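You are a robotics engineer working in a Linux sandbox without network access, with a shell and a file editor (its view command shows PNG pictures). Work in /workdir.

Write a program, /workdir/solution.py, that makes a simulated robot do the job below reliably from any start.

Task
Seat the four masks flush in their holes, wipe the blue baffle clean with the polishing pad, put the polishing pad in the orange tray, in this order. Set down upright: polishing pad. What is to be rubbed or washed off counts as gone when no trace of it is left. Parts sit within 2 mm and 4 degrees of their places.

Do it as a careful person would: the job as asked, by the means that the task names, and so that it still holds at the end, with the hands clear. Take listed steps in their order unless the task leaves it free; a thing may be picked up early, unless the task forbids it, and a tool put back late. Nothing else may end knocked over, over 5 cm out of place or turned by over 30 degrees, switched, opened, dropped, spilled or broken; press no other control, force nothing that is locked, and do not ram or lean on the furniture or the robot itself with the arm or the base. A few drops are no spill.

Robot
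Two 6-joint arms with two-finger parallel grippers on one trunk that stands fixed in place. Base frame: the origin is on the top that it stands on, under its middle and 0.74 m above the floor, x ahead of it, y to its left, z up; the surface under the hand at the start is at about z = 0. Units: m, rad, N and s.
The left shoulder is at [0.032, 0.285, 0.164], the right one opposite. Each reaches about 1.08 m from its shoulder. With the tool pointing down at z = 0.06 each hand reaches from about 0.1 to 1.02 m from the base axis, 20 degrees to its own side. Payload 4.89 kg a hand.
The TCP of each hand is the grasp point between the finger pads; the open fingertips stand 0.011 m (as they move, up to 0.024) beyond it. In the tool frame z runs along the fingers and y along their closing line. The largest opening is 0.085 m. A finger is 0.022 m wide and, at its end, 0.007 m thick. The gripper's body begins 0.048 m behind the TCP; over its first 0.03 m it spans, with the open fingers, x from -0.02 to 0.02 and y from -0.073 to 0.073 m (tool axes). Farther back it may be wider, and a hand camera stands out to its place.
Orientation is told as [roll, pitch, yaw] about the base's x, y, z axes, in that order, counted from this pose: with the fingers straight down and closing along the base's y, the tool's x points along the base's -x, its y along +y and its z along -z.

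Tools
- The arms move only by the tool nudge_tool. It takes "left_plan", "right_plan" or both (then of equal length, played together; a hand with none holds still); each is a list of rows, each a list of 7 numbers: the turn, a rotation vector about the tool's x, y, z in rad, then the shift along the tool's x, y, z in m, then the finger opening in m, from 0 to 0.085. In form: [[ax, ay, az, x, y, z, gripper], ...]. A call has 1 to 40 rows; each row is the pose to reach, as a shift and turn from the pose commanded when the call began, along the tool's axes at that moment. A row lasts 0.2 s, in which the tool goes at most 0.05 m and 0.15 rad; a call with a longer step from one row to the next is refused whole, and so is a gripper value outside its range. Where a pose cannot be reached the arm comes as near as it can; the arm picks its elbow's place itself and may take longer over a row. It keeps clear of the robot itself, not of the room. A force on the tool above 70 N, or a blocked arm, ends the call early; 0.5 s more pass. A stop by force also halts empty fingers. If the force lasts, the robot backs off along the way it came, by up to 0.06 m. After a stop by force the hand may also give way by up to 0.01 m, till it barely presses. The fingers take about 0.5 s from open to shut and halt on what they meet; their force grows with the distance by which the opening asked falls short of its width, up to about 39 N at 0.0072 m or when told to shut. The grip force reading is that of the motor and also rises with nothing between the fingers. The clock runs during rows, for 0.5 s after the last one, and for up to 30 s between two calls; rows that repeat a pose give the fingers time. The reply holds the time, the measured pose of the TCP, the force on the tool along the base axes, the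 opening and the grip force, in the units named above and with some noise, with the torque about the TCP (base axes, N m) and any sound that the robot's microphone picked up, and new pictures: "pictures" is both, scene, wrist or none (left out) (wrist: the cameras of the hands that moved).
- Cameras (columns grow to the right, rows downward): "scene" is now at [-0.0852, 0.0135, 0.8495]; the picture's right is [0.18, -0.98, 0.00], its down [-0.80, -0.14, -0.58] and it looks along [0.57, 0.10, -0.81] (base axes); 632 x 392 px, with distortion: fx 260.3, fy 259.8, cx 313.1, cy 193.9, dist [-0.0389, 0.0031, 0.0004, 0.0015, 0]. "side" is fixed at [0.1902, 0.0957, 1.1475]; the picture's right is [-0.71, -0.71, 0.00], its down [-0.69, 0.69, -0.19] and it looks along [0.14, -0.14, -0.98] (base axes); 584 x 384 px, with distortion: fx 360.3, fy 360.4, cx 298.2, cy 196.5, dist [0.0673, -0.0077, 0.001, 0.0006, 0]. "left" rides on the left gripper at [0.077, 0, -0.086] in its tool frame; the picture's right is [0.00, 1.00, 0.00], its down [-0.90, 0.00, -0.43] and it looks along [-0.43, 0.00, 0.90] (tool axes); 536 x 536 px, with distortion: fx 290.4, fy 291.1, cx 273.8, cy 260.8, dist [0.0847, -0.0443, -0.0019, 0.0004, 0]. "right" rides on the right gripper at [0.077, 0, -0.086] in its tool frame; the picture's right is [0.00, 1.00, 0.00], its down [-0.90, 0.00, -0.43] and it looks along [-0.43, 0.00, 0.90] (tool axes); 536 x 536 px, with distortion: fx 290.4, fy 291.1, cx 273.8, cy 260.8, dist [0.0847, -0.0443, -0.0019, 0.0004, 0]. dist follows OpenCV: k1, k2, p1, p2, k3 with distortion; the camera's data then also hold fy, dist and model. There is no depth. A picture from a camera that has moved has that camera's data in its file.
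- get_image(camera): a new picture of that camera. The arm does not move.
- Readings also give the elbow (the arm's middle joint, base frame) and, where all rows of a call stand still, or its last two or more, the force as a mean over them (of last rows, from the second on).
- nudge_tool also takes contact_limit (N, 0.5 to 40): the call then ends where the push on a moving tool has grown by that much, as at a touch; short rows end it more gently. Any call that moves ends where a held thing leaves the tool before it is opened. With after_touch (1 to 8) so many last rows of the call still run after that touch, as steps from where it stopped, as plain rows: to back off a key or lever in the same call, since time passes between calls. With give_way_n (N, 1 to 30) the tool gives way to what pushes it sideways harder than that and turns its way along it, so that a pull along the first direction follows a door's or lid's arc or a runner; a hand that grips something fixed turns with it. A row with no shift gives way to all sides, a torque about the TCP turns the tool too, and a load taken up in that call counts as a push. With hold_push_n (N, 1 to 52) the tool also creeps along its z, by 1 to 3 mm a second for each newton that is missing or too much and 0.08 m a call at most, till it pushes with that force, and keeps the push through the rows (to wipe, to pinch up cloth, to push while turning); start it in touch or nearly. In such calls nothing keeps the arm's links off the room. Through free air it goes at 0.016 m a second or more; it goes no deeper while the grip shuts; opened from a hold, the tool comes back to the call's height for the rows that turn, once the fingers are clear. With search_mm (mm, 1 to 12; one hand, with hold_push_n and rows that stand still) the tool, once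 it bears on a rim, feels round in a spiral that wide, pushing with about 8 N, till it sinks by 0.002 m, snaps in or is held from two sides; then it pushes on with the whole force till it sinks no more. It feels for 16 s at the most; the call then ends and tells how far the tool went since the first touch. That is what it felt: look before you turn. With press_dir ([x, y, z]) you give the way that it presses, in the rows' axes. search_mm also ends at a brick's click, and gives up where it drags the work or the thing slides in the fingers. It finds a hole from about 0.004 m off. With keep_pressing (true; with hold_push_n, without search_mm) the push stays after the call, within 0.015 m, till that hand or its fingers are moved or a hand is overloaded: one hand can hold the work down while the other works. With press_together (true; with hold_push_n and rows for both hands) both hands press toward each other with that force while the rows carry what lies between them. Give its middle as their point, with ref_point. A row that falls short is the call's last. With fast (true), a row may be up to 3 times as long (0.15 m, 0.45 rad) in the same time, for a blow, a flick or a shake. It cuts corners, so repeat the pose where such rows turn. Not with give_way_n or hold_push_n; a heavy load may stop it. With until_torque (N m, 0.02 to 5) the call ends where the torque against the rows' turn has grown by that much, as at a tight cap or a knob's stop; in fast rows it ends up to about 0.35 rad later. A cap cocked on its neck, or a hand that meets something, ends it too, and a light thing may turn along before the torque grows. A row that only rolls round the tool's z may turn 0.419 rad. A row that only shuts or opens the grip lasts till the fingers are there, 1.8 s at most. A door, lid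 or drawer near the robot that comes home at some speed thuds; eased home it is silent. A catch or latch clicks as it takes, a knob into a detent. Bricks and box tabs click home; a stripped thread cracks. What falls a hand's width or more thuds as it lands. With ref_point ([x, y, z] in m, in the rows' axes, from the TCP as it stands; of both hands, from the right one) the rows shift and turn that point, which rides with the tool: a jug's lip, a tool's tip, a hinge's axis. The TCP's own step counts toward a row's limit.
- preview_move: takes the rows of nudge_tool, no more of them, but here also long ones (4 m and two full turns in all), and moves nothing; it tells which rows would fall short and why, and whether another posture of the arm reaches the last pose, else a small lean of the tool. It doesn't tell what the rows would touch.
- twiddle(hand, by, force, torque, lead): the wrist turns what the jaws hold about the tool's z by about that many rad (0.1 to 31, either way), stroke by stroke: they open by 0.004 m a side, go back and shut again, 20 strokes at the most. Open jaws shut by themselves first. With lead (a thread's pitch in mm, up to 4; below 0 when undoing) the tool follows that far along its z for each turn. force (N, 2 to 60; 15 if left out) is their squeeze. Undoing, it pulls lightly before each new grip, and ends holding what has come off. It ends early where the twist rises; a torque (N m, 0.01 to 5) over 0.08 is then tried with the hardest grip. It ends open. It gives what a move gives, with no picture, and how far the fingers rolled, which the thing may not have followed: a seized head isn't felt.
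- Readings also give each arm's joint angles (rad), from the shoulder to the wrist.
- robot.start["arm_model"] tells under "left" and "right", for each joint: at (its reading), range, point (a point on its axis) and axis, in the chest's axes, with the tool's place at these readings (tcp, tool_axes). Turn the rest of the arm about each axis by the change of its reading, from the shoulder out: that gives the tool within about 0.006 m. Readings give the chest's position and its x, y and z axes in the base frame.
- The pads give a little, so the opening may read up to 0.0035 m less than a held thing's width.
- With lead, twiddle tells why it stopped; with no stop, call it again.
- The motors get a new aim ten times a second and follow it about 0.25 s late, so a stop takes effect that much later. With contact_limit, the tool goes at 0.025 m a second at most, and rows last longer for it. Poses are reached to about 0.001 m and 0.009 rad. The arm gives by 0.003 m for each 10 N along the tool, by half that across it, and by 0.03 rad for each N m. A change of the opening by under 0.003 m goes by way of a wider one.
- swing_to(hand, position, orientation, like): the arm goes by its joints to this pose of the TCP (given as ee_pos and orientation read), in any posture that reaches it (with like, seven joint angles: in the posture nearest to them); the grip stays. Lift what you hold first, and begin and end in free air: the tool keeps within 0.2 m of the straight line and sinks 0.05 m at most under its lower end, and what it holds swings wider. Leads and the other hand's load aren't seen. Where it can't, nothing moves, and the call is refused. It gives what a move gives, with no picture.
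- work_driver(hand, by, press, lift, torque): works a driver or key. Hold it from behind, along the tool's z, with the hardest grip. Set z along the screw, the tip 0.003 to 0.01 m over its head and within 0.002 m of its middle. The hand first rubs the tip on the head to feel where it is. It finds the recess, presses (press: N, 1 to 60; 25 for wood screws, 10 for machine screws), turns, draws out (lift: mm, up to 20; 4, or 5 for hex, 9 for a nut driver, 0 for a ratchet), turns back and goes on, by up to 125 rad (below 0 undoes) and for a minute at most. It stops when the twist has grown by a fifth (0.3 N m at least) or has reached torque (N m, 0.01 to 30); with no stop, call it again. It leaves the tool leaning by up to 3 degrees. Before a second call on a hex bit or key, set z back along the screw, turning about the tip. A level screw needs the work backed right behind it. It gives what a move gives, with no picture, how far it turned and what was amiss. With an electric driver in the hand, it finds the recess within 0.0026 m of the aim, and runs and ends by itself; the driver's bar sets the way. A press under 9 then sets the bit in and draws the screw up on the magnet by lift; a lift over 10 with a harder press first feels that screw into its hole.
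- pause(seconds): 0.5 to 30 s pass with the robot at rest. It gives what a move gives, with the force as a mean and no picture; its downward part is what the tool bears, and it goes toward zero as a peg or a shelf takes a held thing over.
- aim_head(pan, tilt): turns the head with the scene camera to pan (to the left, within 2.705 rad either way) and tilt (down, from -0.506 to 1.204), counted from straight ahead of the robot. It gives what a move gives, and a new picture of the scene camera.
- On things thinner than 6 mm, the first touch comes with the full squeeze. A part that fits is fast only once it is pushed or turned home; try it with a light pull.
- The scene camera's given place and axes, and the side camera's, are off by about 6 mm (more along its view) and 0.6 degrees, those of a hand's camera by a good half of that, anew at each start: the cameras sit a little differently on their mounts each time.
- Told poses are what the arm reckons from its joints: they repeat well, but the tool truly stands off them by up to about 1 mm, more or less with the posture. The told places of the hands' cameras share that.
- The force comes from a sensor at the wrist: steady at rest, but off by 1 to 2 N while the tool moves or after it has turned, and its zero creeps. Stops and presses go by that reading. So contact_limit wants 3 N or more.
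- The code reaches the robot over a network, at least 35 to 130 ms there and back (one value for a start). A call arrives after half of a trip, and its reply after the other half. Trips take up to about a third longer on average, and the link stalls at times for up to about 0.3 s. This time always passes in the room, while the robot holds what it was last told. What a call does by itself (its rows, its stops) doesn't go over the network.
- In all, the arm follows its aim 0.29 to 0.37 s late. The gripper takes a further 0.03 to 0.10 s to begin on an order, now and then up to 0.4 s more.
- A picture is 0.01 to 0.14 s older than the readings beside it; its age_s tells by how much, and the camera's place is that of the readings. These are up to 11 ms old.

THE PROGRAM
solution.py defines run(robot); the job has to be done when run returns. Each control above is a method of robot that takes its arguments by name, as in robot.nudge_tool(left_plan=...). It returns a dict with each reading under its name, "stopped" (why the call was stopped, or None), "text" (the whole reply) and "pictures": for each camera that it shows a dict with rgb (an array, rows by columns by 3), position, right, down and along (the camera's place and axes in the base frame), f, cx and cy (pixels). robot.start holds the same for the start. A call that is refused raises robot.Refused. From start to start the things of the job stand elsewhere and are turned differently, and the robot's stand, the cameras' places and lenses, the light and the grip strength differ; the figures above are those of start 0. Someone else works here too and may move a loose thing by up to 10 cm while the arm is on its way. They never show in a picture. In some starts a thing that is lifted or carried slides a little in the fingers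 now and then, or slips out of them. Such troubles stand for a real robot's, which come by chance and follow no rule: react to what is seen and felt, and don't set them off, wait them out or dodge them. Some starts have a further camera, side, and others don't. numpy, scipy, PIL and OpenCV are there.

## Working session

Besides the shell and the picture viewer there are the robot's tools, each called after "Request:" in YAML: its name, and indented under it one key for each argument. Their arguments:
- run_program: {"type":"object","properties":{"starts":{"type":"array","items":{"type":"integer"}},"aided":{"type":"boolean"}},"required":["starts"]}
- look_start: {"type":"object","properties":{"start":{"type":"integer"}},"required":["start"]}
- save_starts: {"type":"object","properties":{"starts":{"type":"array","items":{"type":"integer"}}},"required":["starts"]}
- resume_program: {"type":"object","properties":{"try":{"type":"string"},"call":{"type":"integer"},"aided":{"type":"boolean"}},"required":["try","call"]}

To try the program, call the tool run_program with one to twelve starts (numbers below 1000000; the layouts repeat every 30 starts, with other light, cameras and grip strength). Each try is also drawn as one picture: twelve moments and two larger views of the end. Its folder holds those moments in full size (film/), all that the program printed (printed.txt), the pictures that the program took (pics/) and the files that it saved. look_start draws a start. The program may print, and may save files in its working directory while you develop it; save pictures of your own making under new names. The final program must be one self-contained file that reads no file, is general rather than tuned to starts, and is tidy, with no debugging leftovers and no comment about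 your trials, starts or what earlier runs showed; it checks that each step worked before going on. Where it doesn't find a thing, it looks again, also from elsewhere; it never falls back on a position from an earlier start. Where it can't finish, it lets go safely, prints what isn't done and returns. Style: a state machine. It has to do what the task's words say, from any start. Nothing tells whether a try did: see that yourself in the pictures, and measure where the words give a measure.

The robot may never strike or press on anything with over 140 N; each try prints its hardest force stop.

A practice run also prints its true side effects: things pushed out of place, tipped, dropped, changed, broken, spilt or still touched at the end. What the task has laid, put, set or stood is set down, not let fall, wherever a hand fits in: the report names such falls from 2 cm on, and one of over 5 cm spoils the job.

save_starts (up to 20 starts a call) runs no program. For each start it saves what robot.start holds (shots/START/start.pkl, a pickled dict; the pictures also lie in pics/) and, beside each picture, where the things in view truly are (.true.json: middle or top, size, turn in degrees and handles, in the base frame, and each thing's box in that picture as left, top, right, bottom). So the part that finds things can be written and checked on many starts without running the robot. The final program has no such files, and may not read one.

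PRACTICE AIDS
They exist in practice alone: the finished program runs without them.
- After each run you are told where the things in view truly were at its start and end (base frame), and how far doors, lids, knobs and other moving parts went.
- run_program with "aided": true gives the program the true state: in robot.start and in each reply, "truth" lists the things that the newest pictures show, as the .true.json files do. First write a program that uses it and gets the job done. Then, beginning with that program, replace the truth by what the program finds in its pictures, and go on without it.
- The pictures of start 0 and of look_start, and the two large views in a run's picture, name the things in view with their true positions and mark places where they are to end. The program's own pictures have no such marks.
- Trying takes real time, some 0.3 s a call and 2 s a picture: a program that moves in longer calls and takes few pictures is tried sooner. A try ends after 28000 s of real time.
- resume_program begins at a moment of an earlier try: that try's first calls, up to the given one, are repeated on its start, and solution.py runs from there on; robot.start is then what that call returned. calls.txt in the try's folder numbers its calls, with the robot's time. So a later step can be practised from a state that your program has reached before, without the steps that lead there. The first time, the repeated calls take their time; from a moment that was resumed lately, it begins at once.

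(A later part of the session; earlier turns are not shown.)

```bash
cd /workdir && cat src/b_vision.py
```

```text
# ---------------------------------------------------------------- seeing

class Grid:
    """A level sheet of sample points; rows run along its own x, columns along its own y."""

    def __init__(self, middle, half, z, step, yaw=0.0):
        self.step, self.z = step, z
        ticks = [np.arange(-h, h + step / 2, step) for h in np.broadcast_to(half, 2)]
        self.local = np.stack(np.meshgrid(*ticks, indexing="ij"), axis=-1)
        self.xy = turned(self.local, yaw) + np.asarray(middle)[:2]
        self.points = np.dstack([self.xy, np.full(self.xy.shape[:2], z)])

    def covered_by(self, thing, margin):
        local = turned(self.xy - thing.pose[:2], -thing.pose[3])
        points, normals = sampled(thing.shape.outline, 32)
        return (local @ normals[:, :2].T - (points * normals).sum(axis=1)).max(axis=2) < margin


class Camera:
    """What has been learnt of a hand camera: its mount's error and the bench's colour in it."""

    def __init__(self):
        self.mount = np.zeros(6)
        self.white = None

    def balanced(self, rgb):
        rgb = rgb.astype(np.float32) + 1
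        if self.white is None:
            pixels = cv2.GaussianBlur(rgb, (0, 0), 2)[:len(rgb) * 5 // 9].reshape(-1, 3)
            light = pixels[pixels.min(axis=1) >= np.percentile(pixels.min(axis=1), 45)]
            level = light.mean(axis=1, keepdims=True)
            self.white = np.median(light / level, axis=0) * np.median(level)
        return rgb / self.white


class View:
    """One picture of a hand camera, with its geometry and its colours."""

    def __init__(self, picture, camera, blinds):
        self.camera = camera
        self.rgb = camera.balanced(picture["rgb"])
        self.told_origin = np.array(picture["position"], float)
        self.told_axes = Rotation.from_matrix(
            np.c_[picture["right"], picture["down"], picture["along"]]).as_matrix()
        self.focal = np.array([picture["f"], picture.get("fy", picture["f"])])
        self.centre = np.array([picture["cx"], picture["cy"]])
        self.dist = picture.get("dist", np.zeros(5))
        self.free = np.zeros(self.rgb.shape[:2], np.uint8)
        self.free[2:-2, 2:-2] = 1
        for points in blinds:
            self.hide(points)

    @property
    def origin(self):
        return self.told_origin + self.told_axes @ self.camera.mount[:3]

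    def project(self, points):
        axes = self.told_axes @ cv2.Rodrigues(self.camera.mount[3:])[0]
        local = (points - self.origin) @ axes
        depth = np.maximum(local[..., 2], 1e-3)
        x, y = local[..., 0] / depth, local[..., 1] / depth
        k1, k2, p1, p2, k3 = self.dist
        inside = x * x + y * y < 2.0
        r2 = np.minimum(x * x + y * y, 2.0)
        gain = 1 + r2 * (k1 + r2 * (k2 + r2 * k3))
        u = x * gain + inside * (2 * p1 * x * y + p2 * (r2 + 2 * x * x))
        v = y * gain + inside * (2 * p2 * x * y + p1 * (r2 + 2 * y * y))
        return np.stack([u, v], axis=-1) * self.focal + self.centre

    def hide(self, points):
        """Marks what lies behind a convex body as not seen."""
        hull = cv2.convexHull(np.clip(self.project(points), -9000, 9000).astype(np.int32))
        cv2.fillConvexPoly(self.free, hull, 0)

    @staticmethod
    def pick(image, pixels):
        pixels = np.clip(pixels, -9000, 9000).astype(np.float32)
        return cv2.remap(image.astype(np.float32), pixels[..., 0], pixels[..., 1], cv2.INTER_LINEAR)

    def sees(self, points):
        return self.pick(self.free, self.project(points)[None])[0] > 0.99

    def flatten(self, image, grid):
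        """The image as it lies on the grid, and where the grid is seen."""
        pixels = self.project(grid.points)
        return self.pick(image, pixels), self.pick(self.free, pixels) > 0.99

    @cached_property
    def tones(self):
        """Redness, yellowness and brightness, all against the bench."""
        soft = cv2.GaussianBlur(self.rgb, (0, 0), 1.0)
        red, green, blue = np.moveaxis(np.log(soft), 2, 0)
        return red - green, green - blue, soft.max(axis=2)

    def likeness(self, colour):
        red, yellow, bright = self.tones
        if colour == "wood":
            wood = (red > 0.055) & (red < 0.36) & (yellow > 0.02) & (yellow < 0.5) & (bright > 0.3)
            dull = (red + yellow > 0.3) & (yellow < 0.25) & (bright < 0.75)
            return wood * (1 - 0.5 * dull)
        if colour == "knob":
            return (red > 0.17) & (red < 0.38) & (yellow > 0.21) & (yellow < 0.55)
        if colour == "black":
            return (bright < 0.45) & (np.abs(red + yellow) < 0.45)
        if colour == "orange":
            return (red > 0.36) & (yellow > 0.3)
        if colour == "blue":
            return (red < -0.05) & (yellow < -0.25)
        return (red + yellow > 0.15) | (bright < 0.45) & (yellow > -0.25)     # an open hole

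    @cached_property
    def signals(self):
        """For each kind of edge an image that steps up, going outward, and the least step."""
        red, _, blue = np.moveaxis(self.rgb, 2, 0)
        return {"rim": (blue - red, 0.04),
                "wood": (np.dstack([1.7 * self.rgb.mean(axis=2), 2 * (red - blue)]), 0.025),
                "knob": (-self.tones[0] - self.tones[1], 0.025),
                "black": (np.minimum(self.rgb.max(axis=2), 0.7), 0.04)}

    def edges(self, kind, points, normals, reach):
        """The innermost clear edge within reach (px) of each point: seen, found, pixel, normal."""
        image, least = self.signals[kind]
        pixels = self.project(points)
        along = self.project(points + 1e-4 * np.cross(UP, normals)) - pixels
        across = np.c_[-along[:, 1], along[:, 0]] / (np.linalg.norm(along, axis=1)[:, None] + 1e-12)
        offsets = np.arange(-reach - 2, reach + 2.01, 0.25)
        scan = pixels[:, None] + offsets[None, :, None] * across[:, None]
        aside = np.c_[across[:, 1], -across[:, 0]][:, None]
        profile = np.atleast_3d(sum(self.pick(image, scan + k * aside) for k in (-1, 0, 1)) / 3)
        slope = 4 * ndimage.gaussian_filter1d(profile, 3, axis=1, order=1)
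        slope = np.linalg.norm(slope, axis=2) if slope.shape[2] > 1 else slope[..., 0]
        free = ndimage.minimum_filter1d(self.pick(self.free, scan), 13, axis=1) > 0.99
        peak = (slope >= np.roll(slope, 1, axis=1)) & (slope > np.roll(slope, -1, axis=1)) & free
        peak &= np.abs(offsets) <= reach
        peak &= slope > np.maximum(least, 0.45 * (slope * peak).max(axis=1, keepdims=True))
        first, rows = peak.argmax(axis=1), np.arange(len(points))
        before, at, after = (slope[rows, first + k] for k in (-1, 0, 1))
        fine = np.clip(0.5 * (before - after) / (before - 2 * at + after - 1e-9), -1, 1)
        seen = free[:, len(offsets) // 2]
        where = pixels + (offsets[first] + 0.25 * fine)[:, None] * across
        return seen, seen & peak.any(axis=1), where, across


def match(grid, like, seen, shape, yaws=None, least_seen=0.6, count=1):
    """The best places for a shape: its colour inside the outline, and none round it."""
    if yaws is None:
        yaws = np.arange(0, shape.period, np.pi / 20) if shape.period else [0.0]
    reach = int((shape.radius + 0.012) / grid.step)
    seen = seen.astype(np.float32)
    best, best_yaw = np.full(like.shape, -1.0), np.zeros(like.shape)
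    for yaw in yaws:
        inside = np.zeros((2 * reach + 1,) * 2, np.uint8)
        corners = (turned(shape.outline, yaw)[:, ::-1] / grid.step + reach) * 16
        cv2.fillConvexPoly(inside, corners.round().astype(np.int32), 1, shift=4)
        away = ndimage.distance_transform_edt(inside == 0) * grid.step
        score, enough = 0.0, True
        for sign, part in ((1, inside), (-1, (away > 0.0015) & (away < 0.009))):
            kernel = (part / part.sum()).astype(np.float32)
            share = cv2.filter2D(seen, -1, kernel, borderType=cv2.BORDER_CONSTANT)
            total = cv2.filter2D(like * seen, -1, kernel, borderType=cv2.BORDER_CONSTANT)
            score = score + sign * total / np.maximum(share, 1e-3)
            enough = enough & (share > least_seen)
        better = enough & (score > best)
        best[better], best_yaw[better] = score[better], yaw
    found = []
    for _ in range(count):
        at = np.unravel_index(cv2.GaussianBlur(best, (0, 0), 0.7).argmax(), best.shape)
        found.append(Thing(shape, np.r_[grid.points[at], best_yaw[at], 0, 0], best[at]))
        best[np.linalg.norm(grid.xy - grid.xy[at], axis=2) < 1.5 * shape.radius] = -1
    return found


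def pad_contours(eye):
    """The parts of the pad's rings that stand out against what is behind it."""
    radii, heights = PAD_RINGS.T
    scales = eye[2] / (eye[2] - heights)
    middles = eye[:2] * (1 - scales[:, None])
    found = []
    for radius, height, scale, middle in zip(radii, heights, scales, middles):
        ways = circle(1.0)
        ways = ways[(cdist(middle + scale * radius * ways, middles) - scales * radii).min(axis=1) > -1e-5]
        found.append((at_height(radius * ways, height), at_height(ways, 0.0)))
    points, normals = map(np.vstack, zip(*found))
    return [("black", points, normals, np.ones(len(points)))]


def contours(shape, pose, eye):
    """The edges of a thing as seen from eye: kind, points, normals and weights, in its axes."""
    eye = (eye - pose[:3]) @ thing_axes(pose)
    if shape is PAD:
        return pad_contours(eye)
    knob, knob_normals = sampled(shape.knob, 40)
    far = ((eye - knob) * knob_normals).sum(axis=1) < 0
    knob += np.where(far[:, None], (shape.knob_height - 0.0028) * UP, -0.0004 * knob_normals)
    rim, rim_normals = sampled(shape.outline, 96)
    cast = eye + (knob - eye) * (eye[2] / (eye[2] - knob[:, 2:]))
    hull = cv2.convexHull(cast[:, :2].astype(np.float32) * 1000)
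    clear = np.array([cv2.pointPolygonTest(hull, point[:2] * 1000, True) < -2 for point in rim])
    wall = ((eye - rim) * rim_normals).sum(axis=1) / eye[2] * shape.thickness
    return [("wood", rim[clear], rim_normals[clear], np.where(wall > 0.0005, 0.4, 1.0)[clear]),
            ("knob", knob, knob_normals, np.full(len(knob), 0.6))]


def refine(thing, views, slack, reaches=(6, 4, 2.5), heading=0.0):
    """Fits a thing to its edges, and scores it by the share of them that it then lies on.

    slack is how far each of its six numbers is expected to be off, in axes turned by heading.
    """
    pose, score = thing.pose.copy(), 0.0
    for reach in reaches:
        marks, weights, visible = [], [], 0
        for view in views:
            for kind, points, normals, weight in contours(thing.shape, pose, view.origin):
                seen, found, where, across = view.edges(
                    kind, placed(points, pose), normals @ thing_axes(pose).T, reach)
                marks.append((view, points[found], where[found], across[found]))
                weights.extend(weight[found])
                visible += weight[seen].sum()

        def misses(trial):
            return np.concatenate([((view.project(placed(points, trial)) - where) * across).sum(axis=1)
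                                   for view, points, where, across in marks])

        def residuals(trial):
            miss, scale, off = misses(trial) * weights, reach / 5, trial - thing.pose
            off = np.r_[turned(off[:2], -heading), off[2:4], turned(off[4:], -heading)]
            return np.r_[scale * np.sign(miss) * np.sqrt(np.log1p((miss / scale) ** 2)), off / slack]

        pose = least_squares(residuals, pose, x_scale=[1e-3] * 3 + [0.02] * 3, max_nfev=25).x
        score = np.exp(-misses(pose) ** 2 / 1.5) @ weights / max(visible, 15)
    return Thing(thing.shape, pose, score)


def has_knob(view, thing):
    """Whether the knob's colour shows where the top of the knob should be."""
    top = placed(at_height(0.6 * sampled(thing.shape.knob, 24)[0][:, :2], thing.shape.knob_height),
                 thing.pose)
    colour = "black" if thing.shape is PAD else "knob"
    return view.pick(view.likeness(colour), view.project(top)[None]).mean() > 0.35


def find_baffle(view):
    """The largest blue patch as x, y and yaw, and whether it has the baffle's size."""
    grid = Grid(view.origin, 0.5, BAFFLE_TOP, 0.002)
    like, seen = view.flatten(view.likeness("blue"), grid)
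    labels, count = ndimage.label(ndimage.binary_opening((like > 0.5) & seen))
    if not count:
        return None, False
    patch = labels == np.bincount(labels.ravel())[1:].argmax() + 1
    middle, size, angle = cv2.minAreaRect(grid.xy[patch].astype(np.float32) * 1000)
    yaw = wrapped(np.radians(angle) + np.pi / 2 * (size[0] > size[1]), np.pi)
    whole = np.abs(np.sort(size) / 1000 - BAFFLE_SIZE).max() < 0.03
    return np.r_[np.array(middle) / 1000, yaw], whole


def find_holes(view, baffle):
    """One hole for each mask, in the order of MASKS; None unless all are there."""
    grid = Grid(baffle, 0.26, BAFFLE_TOP, 0.0015)
    like, seen = view.flatten(view.likeness("hole"), grid)
    holes = [hole for shape, count in Counter(MASKS).items()
             for hole in match(grid, like, seen, shape, count=count)]
    return holes if min(hole.score for hole in holes) > 0.6 else None


def calibrate(views, holes):
    """Fits the camera's mount and the holes' places to the rims in several views."""
    camera = views[0].camera
    rims = [sampled(hole.shape.outline, int(1500 * hole.shape.radius)) for hole in holes]
    start = np.r_[np.zeros(6), BAFFLE_TOP, 0.0014, np.ravel([h.pose[[0, 1, 3]] for h in holes])]
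    slack = np.r_[[0.005] * 3, [0.008] * 3, 0.005, 0.0002, [0.02, 0.02, 0.2] * len(holes)]

    def poses(values):
        return [np.array([x, y, values[6], yaw, 0, 0]) for x, y, yaw in values[8:].reshape(-1, 3)]

    def model(values):
        camera.mount = values[:6].copy()
        pairs = list(zip(rims, poses(values)))
        return (np.vstack([placed(p + values[7] * n, pose) for (p, n), pose in pairs]),
                np.vstack([n @ thing_axes(pose).T for (_, n), pose in pairs]))

    def misses(values):
        points = model(values)[0]
        return np.concatenate([((view.project(points) - where) * across).sum(axis=1)[found]
                               for view, (_, found, where, across) in zip(views, marks)])

    values = start.copy()
    for reach in (20, 10, 4, 2):
        points, normals = model(values)
        marks = [view.edges("rim", points, normals, reach) for view in views]
        values = least_squares(lambda v: np.r_[misses(v), (v - start) / slack], values,
                               loss="soft_l1", f_scale=reach / 5, x_scale=slack, max_nfev=30).x
    score = (np.abs(misses(values)) < 0.8).sum() / max(sum(mark[0].sum() for mark in marks), 1)
    return [Thing(hole.shape, pose, score) for hole, pose in zip(holes, poses(values))]


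def find_dirt(views, grid, holes):
    """Where the lacquer is pale from every side (a reflection moves), and where it was seen."""
    pale, looks = np.full(grid.xy.shape[:2], np.inf), np.zeros(grid.xy.shape[:2], int)
    for view in views:
        flat, seen = view.flatten(cv2.GaussianBlur(view.rgb, (0, 0), 0.8), grid)
        lacquer = seen & (view.flatten(view.likeness("blue"), grid)[0] > 0.5)
        if lacquer.any():
            red, _, blue = np.median(flat[lacquer], axis=0)
            pale = np.where(seen, np.minimum(pale, (flat[..., 0] - red) / blue), pale)
            looks += seen
    judged = looks >= 3
    for hole in holes:
        judged &= ~grid.covered_by(hole, 0.005)
    labels = ndimage.label(judged & (pale > 0.14))[0]
    return (labels > 0) & (np.bincount(labels.ravel())[labels] * grid.step ** 2 > 12e-6), judged
```

```bash
cd /workdir && cat src/c_arm.py
```

```text
# ---------------------------------------------------------------- moving

def hand_axes(pose):
    cy, sy, cl, sl = np.cos(pose[3]), np.sin(pose[3]), np.cos(pose[4]), np.sin(pose[4])
    return np.array([[-cy * cl, -sy, -cy * sl], [-sy * cl, cy, -sy * sl], [sl, 0.0, -cl]])


def shifted(pose, shift):
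    return np.r_[pose[:3] + np.asarray(shift), pose[3:]]


def drawn_back(pose, distance):
    return shifted(pose, -distance * hand_axes(pose)[:, 2])


def looking_at(point, distance, yaw=0.0, lean=GAZE):
    """The hand pose from which the camera has the point in the free part of its view."""
    axes = hand_axes([0, 0, 0, yaw, lean])
    camera = np.asarray(point)[:3] - distance * axes @ [-np.sin(GAZE), 0, np.cos(GAZE)]
    return np.r_[camera + axes @ (GRIP_AHEAD * UP - CAMERA_AT), yaw, lean]


def stepped(poses, step, turn=0.11):
    """The poses after the first, with enough between them for steps of that size."""
    path = []
    for a, b in zip(poses, poses[1:]):
        count = max(np.linalg.norm((b - a)[:3]) / step, np.linalg.norm((b - a)[3:]) / turn, 1)
        path.extend(np.linspace(a, b, int(np.ceil(count)) + 1)[1:])


def balls(start, end, radius, count):
    share = np.arange(count)[:, None] / max(count - 1, 1)
    return np.hstack([start + share * np.subtract(end, start), np.full((count, 1), radius)])


def gap_between(some, others):
    return (cdist(some[:, :3], others[:, :3]) - some[:, 3:] - others[:, 3]).min()


HAND_BALLS = np.vstack([balls([0, 0, -0.17], [0, 0, -0.09], 0.04, 5),
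                        balls([0.08, 0, -0.098], [0.04, 0, -0.11], 0.02, 3),
                        balls([-0.04, 0, -0.11], [-0.04, 0, -0.085], 0.02, 2),
                        balls([0, -0.05, -0.06], [0, 0.05, -0.06], 0.02, 6)])


class Link:
    """The robot, and the readings of its last reply."""

    def __init__(self, robot):
        self.robot = robot
        self.readings = robot.start

    def nudge(self, **arguments):
        self.readings = self.robot.nudge_tool(**arguments)
        return self.readings["stopped"]


class Arm:
    """One arm: its moves, its camera and the room that its links take up."""

    def __init__(self, link, name):
        self.link, self.name = link, name
        start = link.robot.start
        self.base = np.add(start["chest position"], start["arm_model"][name]["point"][0])
        self.side = np.sign(self.base[1])
        self.home = np.array([0.42, self.base[1], SAFE_HEIGHT, 0.0, 0.0])
        self.camera = Camera()
        self.opening = WIDE_OPEN
        self.yaw = 0.0
        self.holes = None                  # as this arm measures them
        self.grip = None                   # the held thing and the hand's pose when it was seen

    def reading(self, name):
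        return np.array(self.link.readings[f"{self.name}_{name}"], float)

    @property
    def axes(self):
        return Rotation.from_euler("xyz", self.reading("orientation")).as_matrix() * [-1, 1, -1]

    @property
    def pose(self):
        _, lean, yaw = self.reading("orientation")
        point = self.reading("ee_pos") + GRIP_AHEAD * self.axes[:, 2]
        return np.r_[point, self.yaw + wrapped(yaw - self.yaw, 2 * np.pi), lean]

    def take(self, thing):
        """Notes how the thing now sits in the fingers."""
        self.grip = (thing.shape, (thing.pose[:3] - self.pose[:3]) @ self.axes,
                     self.axes.T @ thing_axes(thing.pose))

    def load(self, pose=None):
        """The held thing, with the hand where it is or at the given pose."""
        shape, offset, turn = self.grip
        axes, pose = (self.axes, self.pose) if pose is None else (hand_axes(pose), pose)
        ahead, _, normal = (axes @ turn).T
        return Thing(shape, np.r_[pose[:3] + axes @ offset, np.arctan2(ahead[1], ahead[0]),
                                  -np.arcsin(normal[1]), np.arcsin(normal[0])])

    def rows(self, path):
        tcp, axes = self.reading("ee_pos"), self.axes
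        return [[*Rotation.from_matrix(axes.T @ hand_axes(pose)).as_rotvec().tolist(),
                 *((drawn_back(pose, GRIP_AHEAD)[:3] - tcp) @ axes).tolist(), float(self.opening)]
                for pose in path]

    def follow(self, path, **options):
        """Plays the poses, one a row. Tells whether a touch that was asked for ended it."""
        path = list(path)
        while path:
            swing = np.linalg.norm(np.array(path[:40])[:, 3:] - self.pose[3:], axis=1)
            count = max(int(np.argmax(np.r_[swing, np.inf] > 2.0)), 1)
            stopped = self.link.nudge(**{f"{self.name}_plan": self.rows(path[:count])}, **options)
            self.yaw, path = path[count - 1][3], path[count:]
            if self.grip and self.reading("width") < 0.006:
                raise Trouble(f"the {self.grip[0].name} has left the fingers")
            if stopped and ("contact_limit" in options or "search_mm" in options):
                return True
            if stopped:
                raise Trouble(f"the {self.name} arm was {stopped}")
        return False

    def move(self, pose, step=0.02, rest=0, **options):
        return self.follow([*stepped([self.pose, pose], step), *[pose] * rest], **options)

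    def set_fingers(self, opening):
        self.opening = opening
        if opening:
            self.grip = None
        self.move(self.pose, rest=3)

    def press(self, path, force, **options):
        """Plays the poses while pushing straight down."""
        self.follow(path, hold_push_n=force, press_dir=(-self.axes[2]).tolist(), **options)

    def can_follow(self, path):
        path = path[np.unique(np.linspace(0, len(path) - 1, 40).round().astype(int))]
        reply = self.link.robot.preview_move(**{f"{self.name}_plan": self.rows(path)})
        return "fall short" not in reply["text"]

    def look(self):
        picture = self.link.robot.get_image(camera=self.name)["pictures"][self.name]
        tcp, axes = self.reading("ee_pos"), self.axes
        return View(picture, self.camera, [tcp + part @ axes.T for part in self.blinds()])

    def blinds(self):
        """Convex bodies round the gripper's parts, in the tool's axes."""
        half = float(self.reading("width")) / 2
        tip = 0.0248 - 0.0125 * (half / 0.0425) ** 2.5
        pad = itertools.product((-0.012, 0.012), (half - 0.0005, half + 0.011), (tip - 0.04, tip))
        link = [(x, y, z) for x in (-0.016, 0.016) for y, z in (
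            (half, tip - 0.038), (half + 0.022, tip - 0.04), (0.066 + half / 6, -0.066), (0.004, -0.07))]
        palm = itertools.product((-0.031, 0.031), (-0.04, 0.04), (-0.08, -0.06))
        finger = [np.array(list(pad)), np.array(link)]
        return [*finger, *(part * [1, -1, 1] for part in finger), np.array(list(palm))]

    def hand_balls(self, pose, opening):
        fingers = [balls([0, s * (opening / 2 + 0.002), 0.013], [0, s * (opening / 2 + 0.02), -0.035],
                         0.011, 4) for s in (-1, 1)]
        local = np.vstack([HAND_BALLS, *fingers])
        return np.c_[(local[:, :3] - GRIP_AHEAD * UP) @ hand_axes(pose).T + pose[:3], local[:, 3]]

    def limbs(self, pose):
        """Balls round the shoulder and upper arm, the forearm and the wrist; None out of reach."""
        axes = hand_axes(pose)
        wrist = drawn_back(pose, GRIP_AHEAD + WRIST_TO_TCP)[:3]
        span = apart(wrist, self.base)
        if span < WRIST_SIDE + 0.02:
            return None
        heading = np.arctan2(*(wrist - self.base)[1::-1]) + self.side * np.arcsin(WRIST_SIDE / span)
        ahead = np.array([np.cos(heading), np.sin(heading), 0.0])
        inward = self.side * np.array([ahead[1], -ahead[0], 0.0])
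        link = (ahead @ axes[:, 2]) * UP - axes[2, 2] * ahead
        link /= np.linalg.norm(link)
        knuckle = wrist - WRIST_LINK * link
        cuff = knuckle - WRIST_SIDE * inward
        length = np.linalg.norm(cuff - self.base)
        twisted = abs(pose[3] - heading) > np.pi or link @ axes[:, 0] > 0.96
        if twisted or not 0.125 < length < UPPER_ARM + FOREARM - 0.01:
            return None
        rise = np.arctan2((cuff - self.base)[2], (cuff - self.base) @ ahead) + np.arccos(
            (length ** 2 + UPPER_ARM ** 2 - FOREARM ** 2) / (2 * length * UPPER_ARM))
        elbow = self.base + UPPER_ARM * (np.cos(rise) * ahead + np.sin(rise) * UP)
        body = np.vstack([balls(self.base - 0.14 * UP, self.base, 0.076, 1),
                          balls(self.base - 0.1 * UP, self.base + 0.02 * UP, 0.06, 6),
                          balls(self.base + 0.038 * inward, self.base + 0.158 * inward, 0.06, 7),
                          balls(self.base + 0.138 * inward, elbow + 0.138 * inward, 0.05, 20)])
        forearm = np.vstack([balls(elbow, elbow + 0.14 * inward, 0.065, 3), balls(elbow, cuff, 0.04, 12)])
        return body, forearm, np.vstack([balls(cuff - 0.02 * inward, knuckle, 0.04, 6),
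                                         balls(knuckle - 0.01 * link, wrist + 0.01 * link, 0.04, 5),
                                         balls(wrist - 0.02 * axes[:, 2], wrist + 0.06 * axes[:, 2], 0.04, 4)])


class Bench:
    """What stands where, and the ways of a hand between it."""

    def __init__(self):
        self.baffle = None                 # x, y, yaw
        self.loose = []
        self.seated = []

    def on_baffle(self, point, margin=0.0):
        local = turned(np.asarray(point)[:2] - self.baffle[:2], -self.baffle[2])
        return bool((np.abs(local) < BAFFLE_SIZE / 2 + margin).all())

    def blocks(self, without=None):
        found = [[0, 0, 0, 9, 9, 0, 0]]
        if self.baffle is not None:
            found.append([*self.baffle, *(BAFFLE_SIZE / 2 + 0.013), 0, BAFFLE_TOP])
        for thing in self.loose + self.seated:
            if thing is not without:
                found.extend(thing.blocks())
        return np.array(found, float)

    @staticmethod
    def headroom(discs, blocks, margin):
        """The least height of level discs (x, y, z, radius) over what stands under them."""
        dx, dy = (discs[:, None, k] - blocks[:, k] for k in (0, 1))
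        c, s = np.cos(blocks[:, 2]), np.sin(blocks[:, 2])
        away = np.hypot(np.maximum(np.abs(c * dx + s * dy) - blocks[:, 3], 0),
                        np.maximum(np.abs(c * dy - s * dx) - blocks[:, 4], 0)) - blocks[:, 5]
        return (discs[:, 2:3] - blocks[:, 6])[away < discs[:, 3:] + margin].min()

    def hand_headroom(self, arm, pose, opening, blocks, margin):
        discs = arm.hand_balls(pose, opening)
        discs[:, 2] -= discs[:, 3]
        return self.headroom(discs, blocks, margin)

    def intrusion(self, spheres):
        """How deep balls reach into the wedge behind the baffle, where the leaflet leans."""
        if self.baffle is None:
            return 0.0
        x, y = turned(spheres[:, :2] - self.baffle[:2], -self.baffle[2]).T
        z, radius = spheres[:, 2], spheres[:, 3]
        face = (x - BAFFLE_SIZE[0] / 2 - 0.015) * 0.88 - z * 0.47
        depth = np.minimum.reduce([face, TALL - z, 0.31 - np.abs(y + self.baffle[1])])
        return max((depth + radius).max(), 0.0)

    def room(self, arm, pose):
        """The arm's gap to itself (below 0 where it can't go), and its reach into the wedge."""
        limbs = arm.limbs(pose)
        if limbs is None:
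            return -1.0, 1.0
        body, forearm, wrist = limbs
        hand = arm.hand_balls(pose, 0.04)
        moving = np.vstack([hand, wrist, forearm])
        if (moving[:, 0] + moving[:, 3]).max() > BENCH_AHEAD or (
                np.abs(moving[:, 1]) + moving[:, 3]).max() > BENCH_ASIDE:
            return -1.0, 1.0
        gap = min(gap_between(np.vstack([hand[:len(HAND_BALLS)], wrist]), body),
                  gap_between(hand, forearm))
        return gap, self.intrusion(moving)

    def in_the_open(self, arm, pose, keep_lean):
        """The pose, drawn away from the arm's own base and from what stands behind the baffle."""
        pose = pose.copy()
        span = apart(pose, arm.base)
        pose[:2] = arm.base[:2] + (pose[:2] - arm.base[:2]) * max(0.29 / span, 1)
        if self.baffle is not None:
            pose[0] = min(pose[0], self.baffle[0] + 0.06)
        if not keep_lean:
            pose[2], pose[4] = max(pose[2], 0.12), 0.0
        return pose

    def route(self, arm, start, goal, keep_lean=False):
        """Corners of a way on which the arm has as much room as at its ends, or None."""
        ends = [self.room(arm, pose) for pose in (start, goal)]
        least_gap = min(OWN_BODY_GAP + 0.012, min(gap for gap, _ in ends) - 0.002)
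        deepest = max(depth for _, depth in ends) + 0.002
        leave, arrive = (self.in_the_open(arm, pose, keep_lean) for pose in (start, goal))
        ways = [[], [leave], [arrive], [leave, arrive],
                [np.r_[leave[:3], start[3:]], np.r_[arrive[:3], goal[3:]]],
                [np.r_[leave[:3], start[3:]], leave, arrive, np.r_[arrive[:3], goal[3:]]]]
        options = []
        for rank, between in enumerate(ways):
            corners = [start, *between, goal]
            gaps, depths = np.array([self.room(arm, pose) for pose in stepped(corners, 0.025)]).T
            if gaps.min() >= least_gap and depths.max() <= deepest:
                if not depths.any():
                    return corners
                options.append((depths.sum() + 0.003 * rank, rank, corners))
        return min(options)[2] if options else None

    def path(self, arm, corners):
        """Rows along the corners, raised wherever the hand or its load has to clear something."""
        path = stepped(corners, 0.015 if arm.grip else 0.03)
        blocks = self.blocks()
        for pose in path[:-1]:
            lack = 0.012 - self.hand_headroom(arm, pose, max(arm.opening, 0.03), blocks, 0.02)
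            if arm.grip:
                load = arm.load(pose)
                low = load.pose[2] - load.shape.thickness - load.shape.radius * np.sin(load.tilt)
                disc = np.array([[*load.pose[:2], low, load.shape.radius]])
                lack = max(lack, 0.011 - self.headroom(disc, blocks, 0.02))
            pose[2] += max(lack, 0.0)
        return stepped([corners[0], *path], 0.02 if arm.grip else 0.04, 0.12)
```

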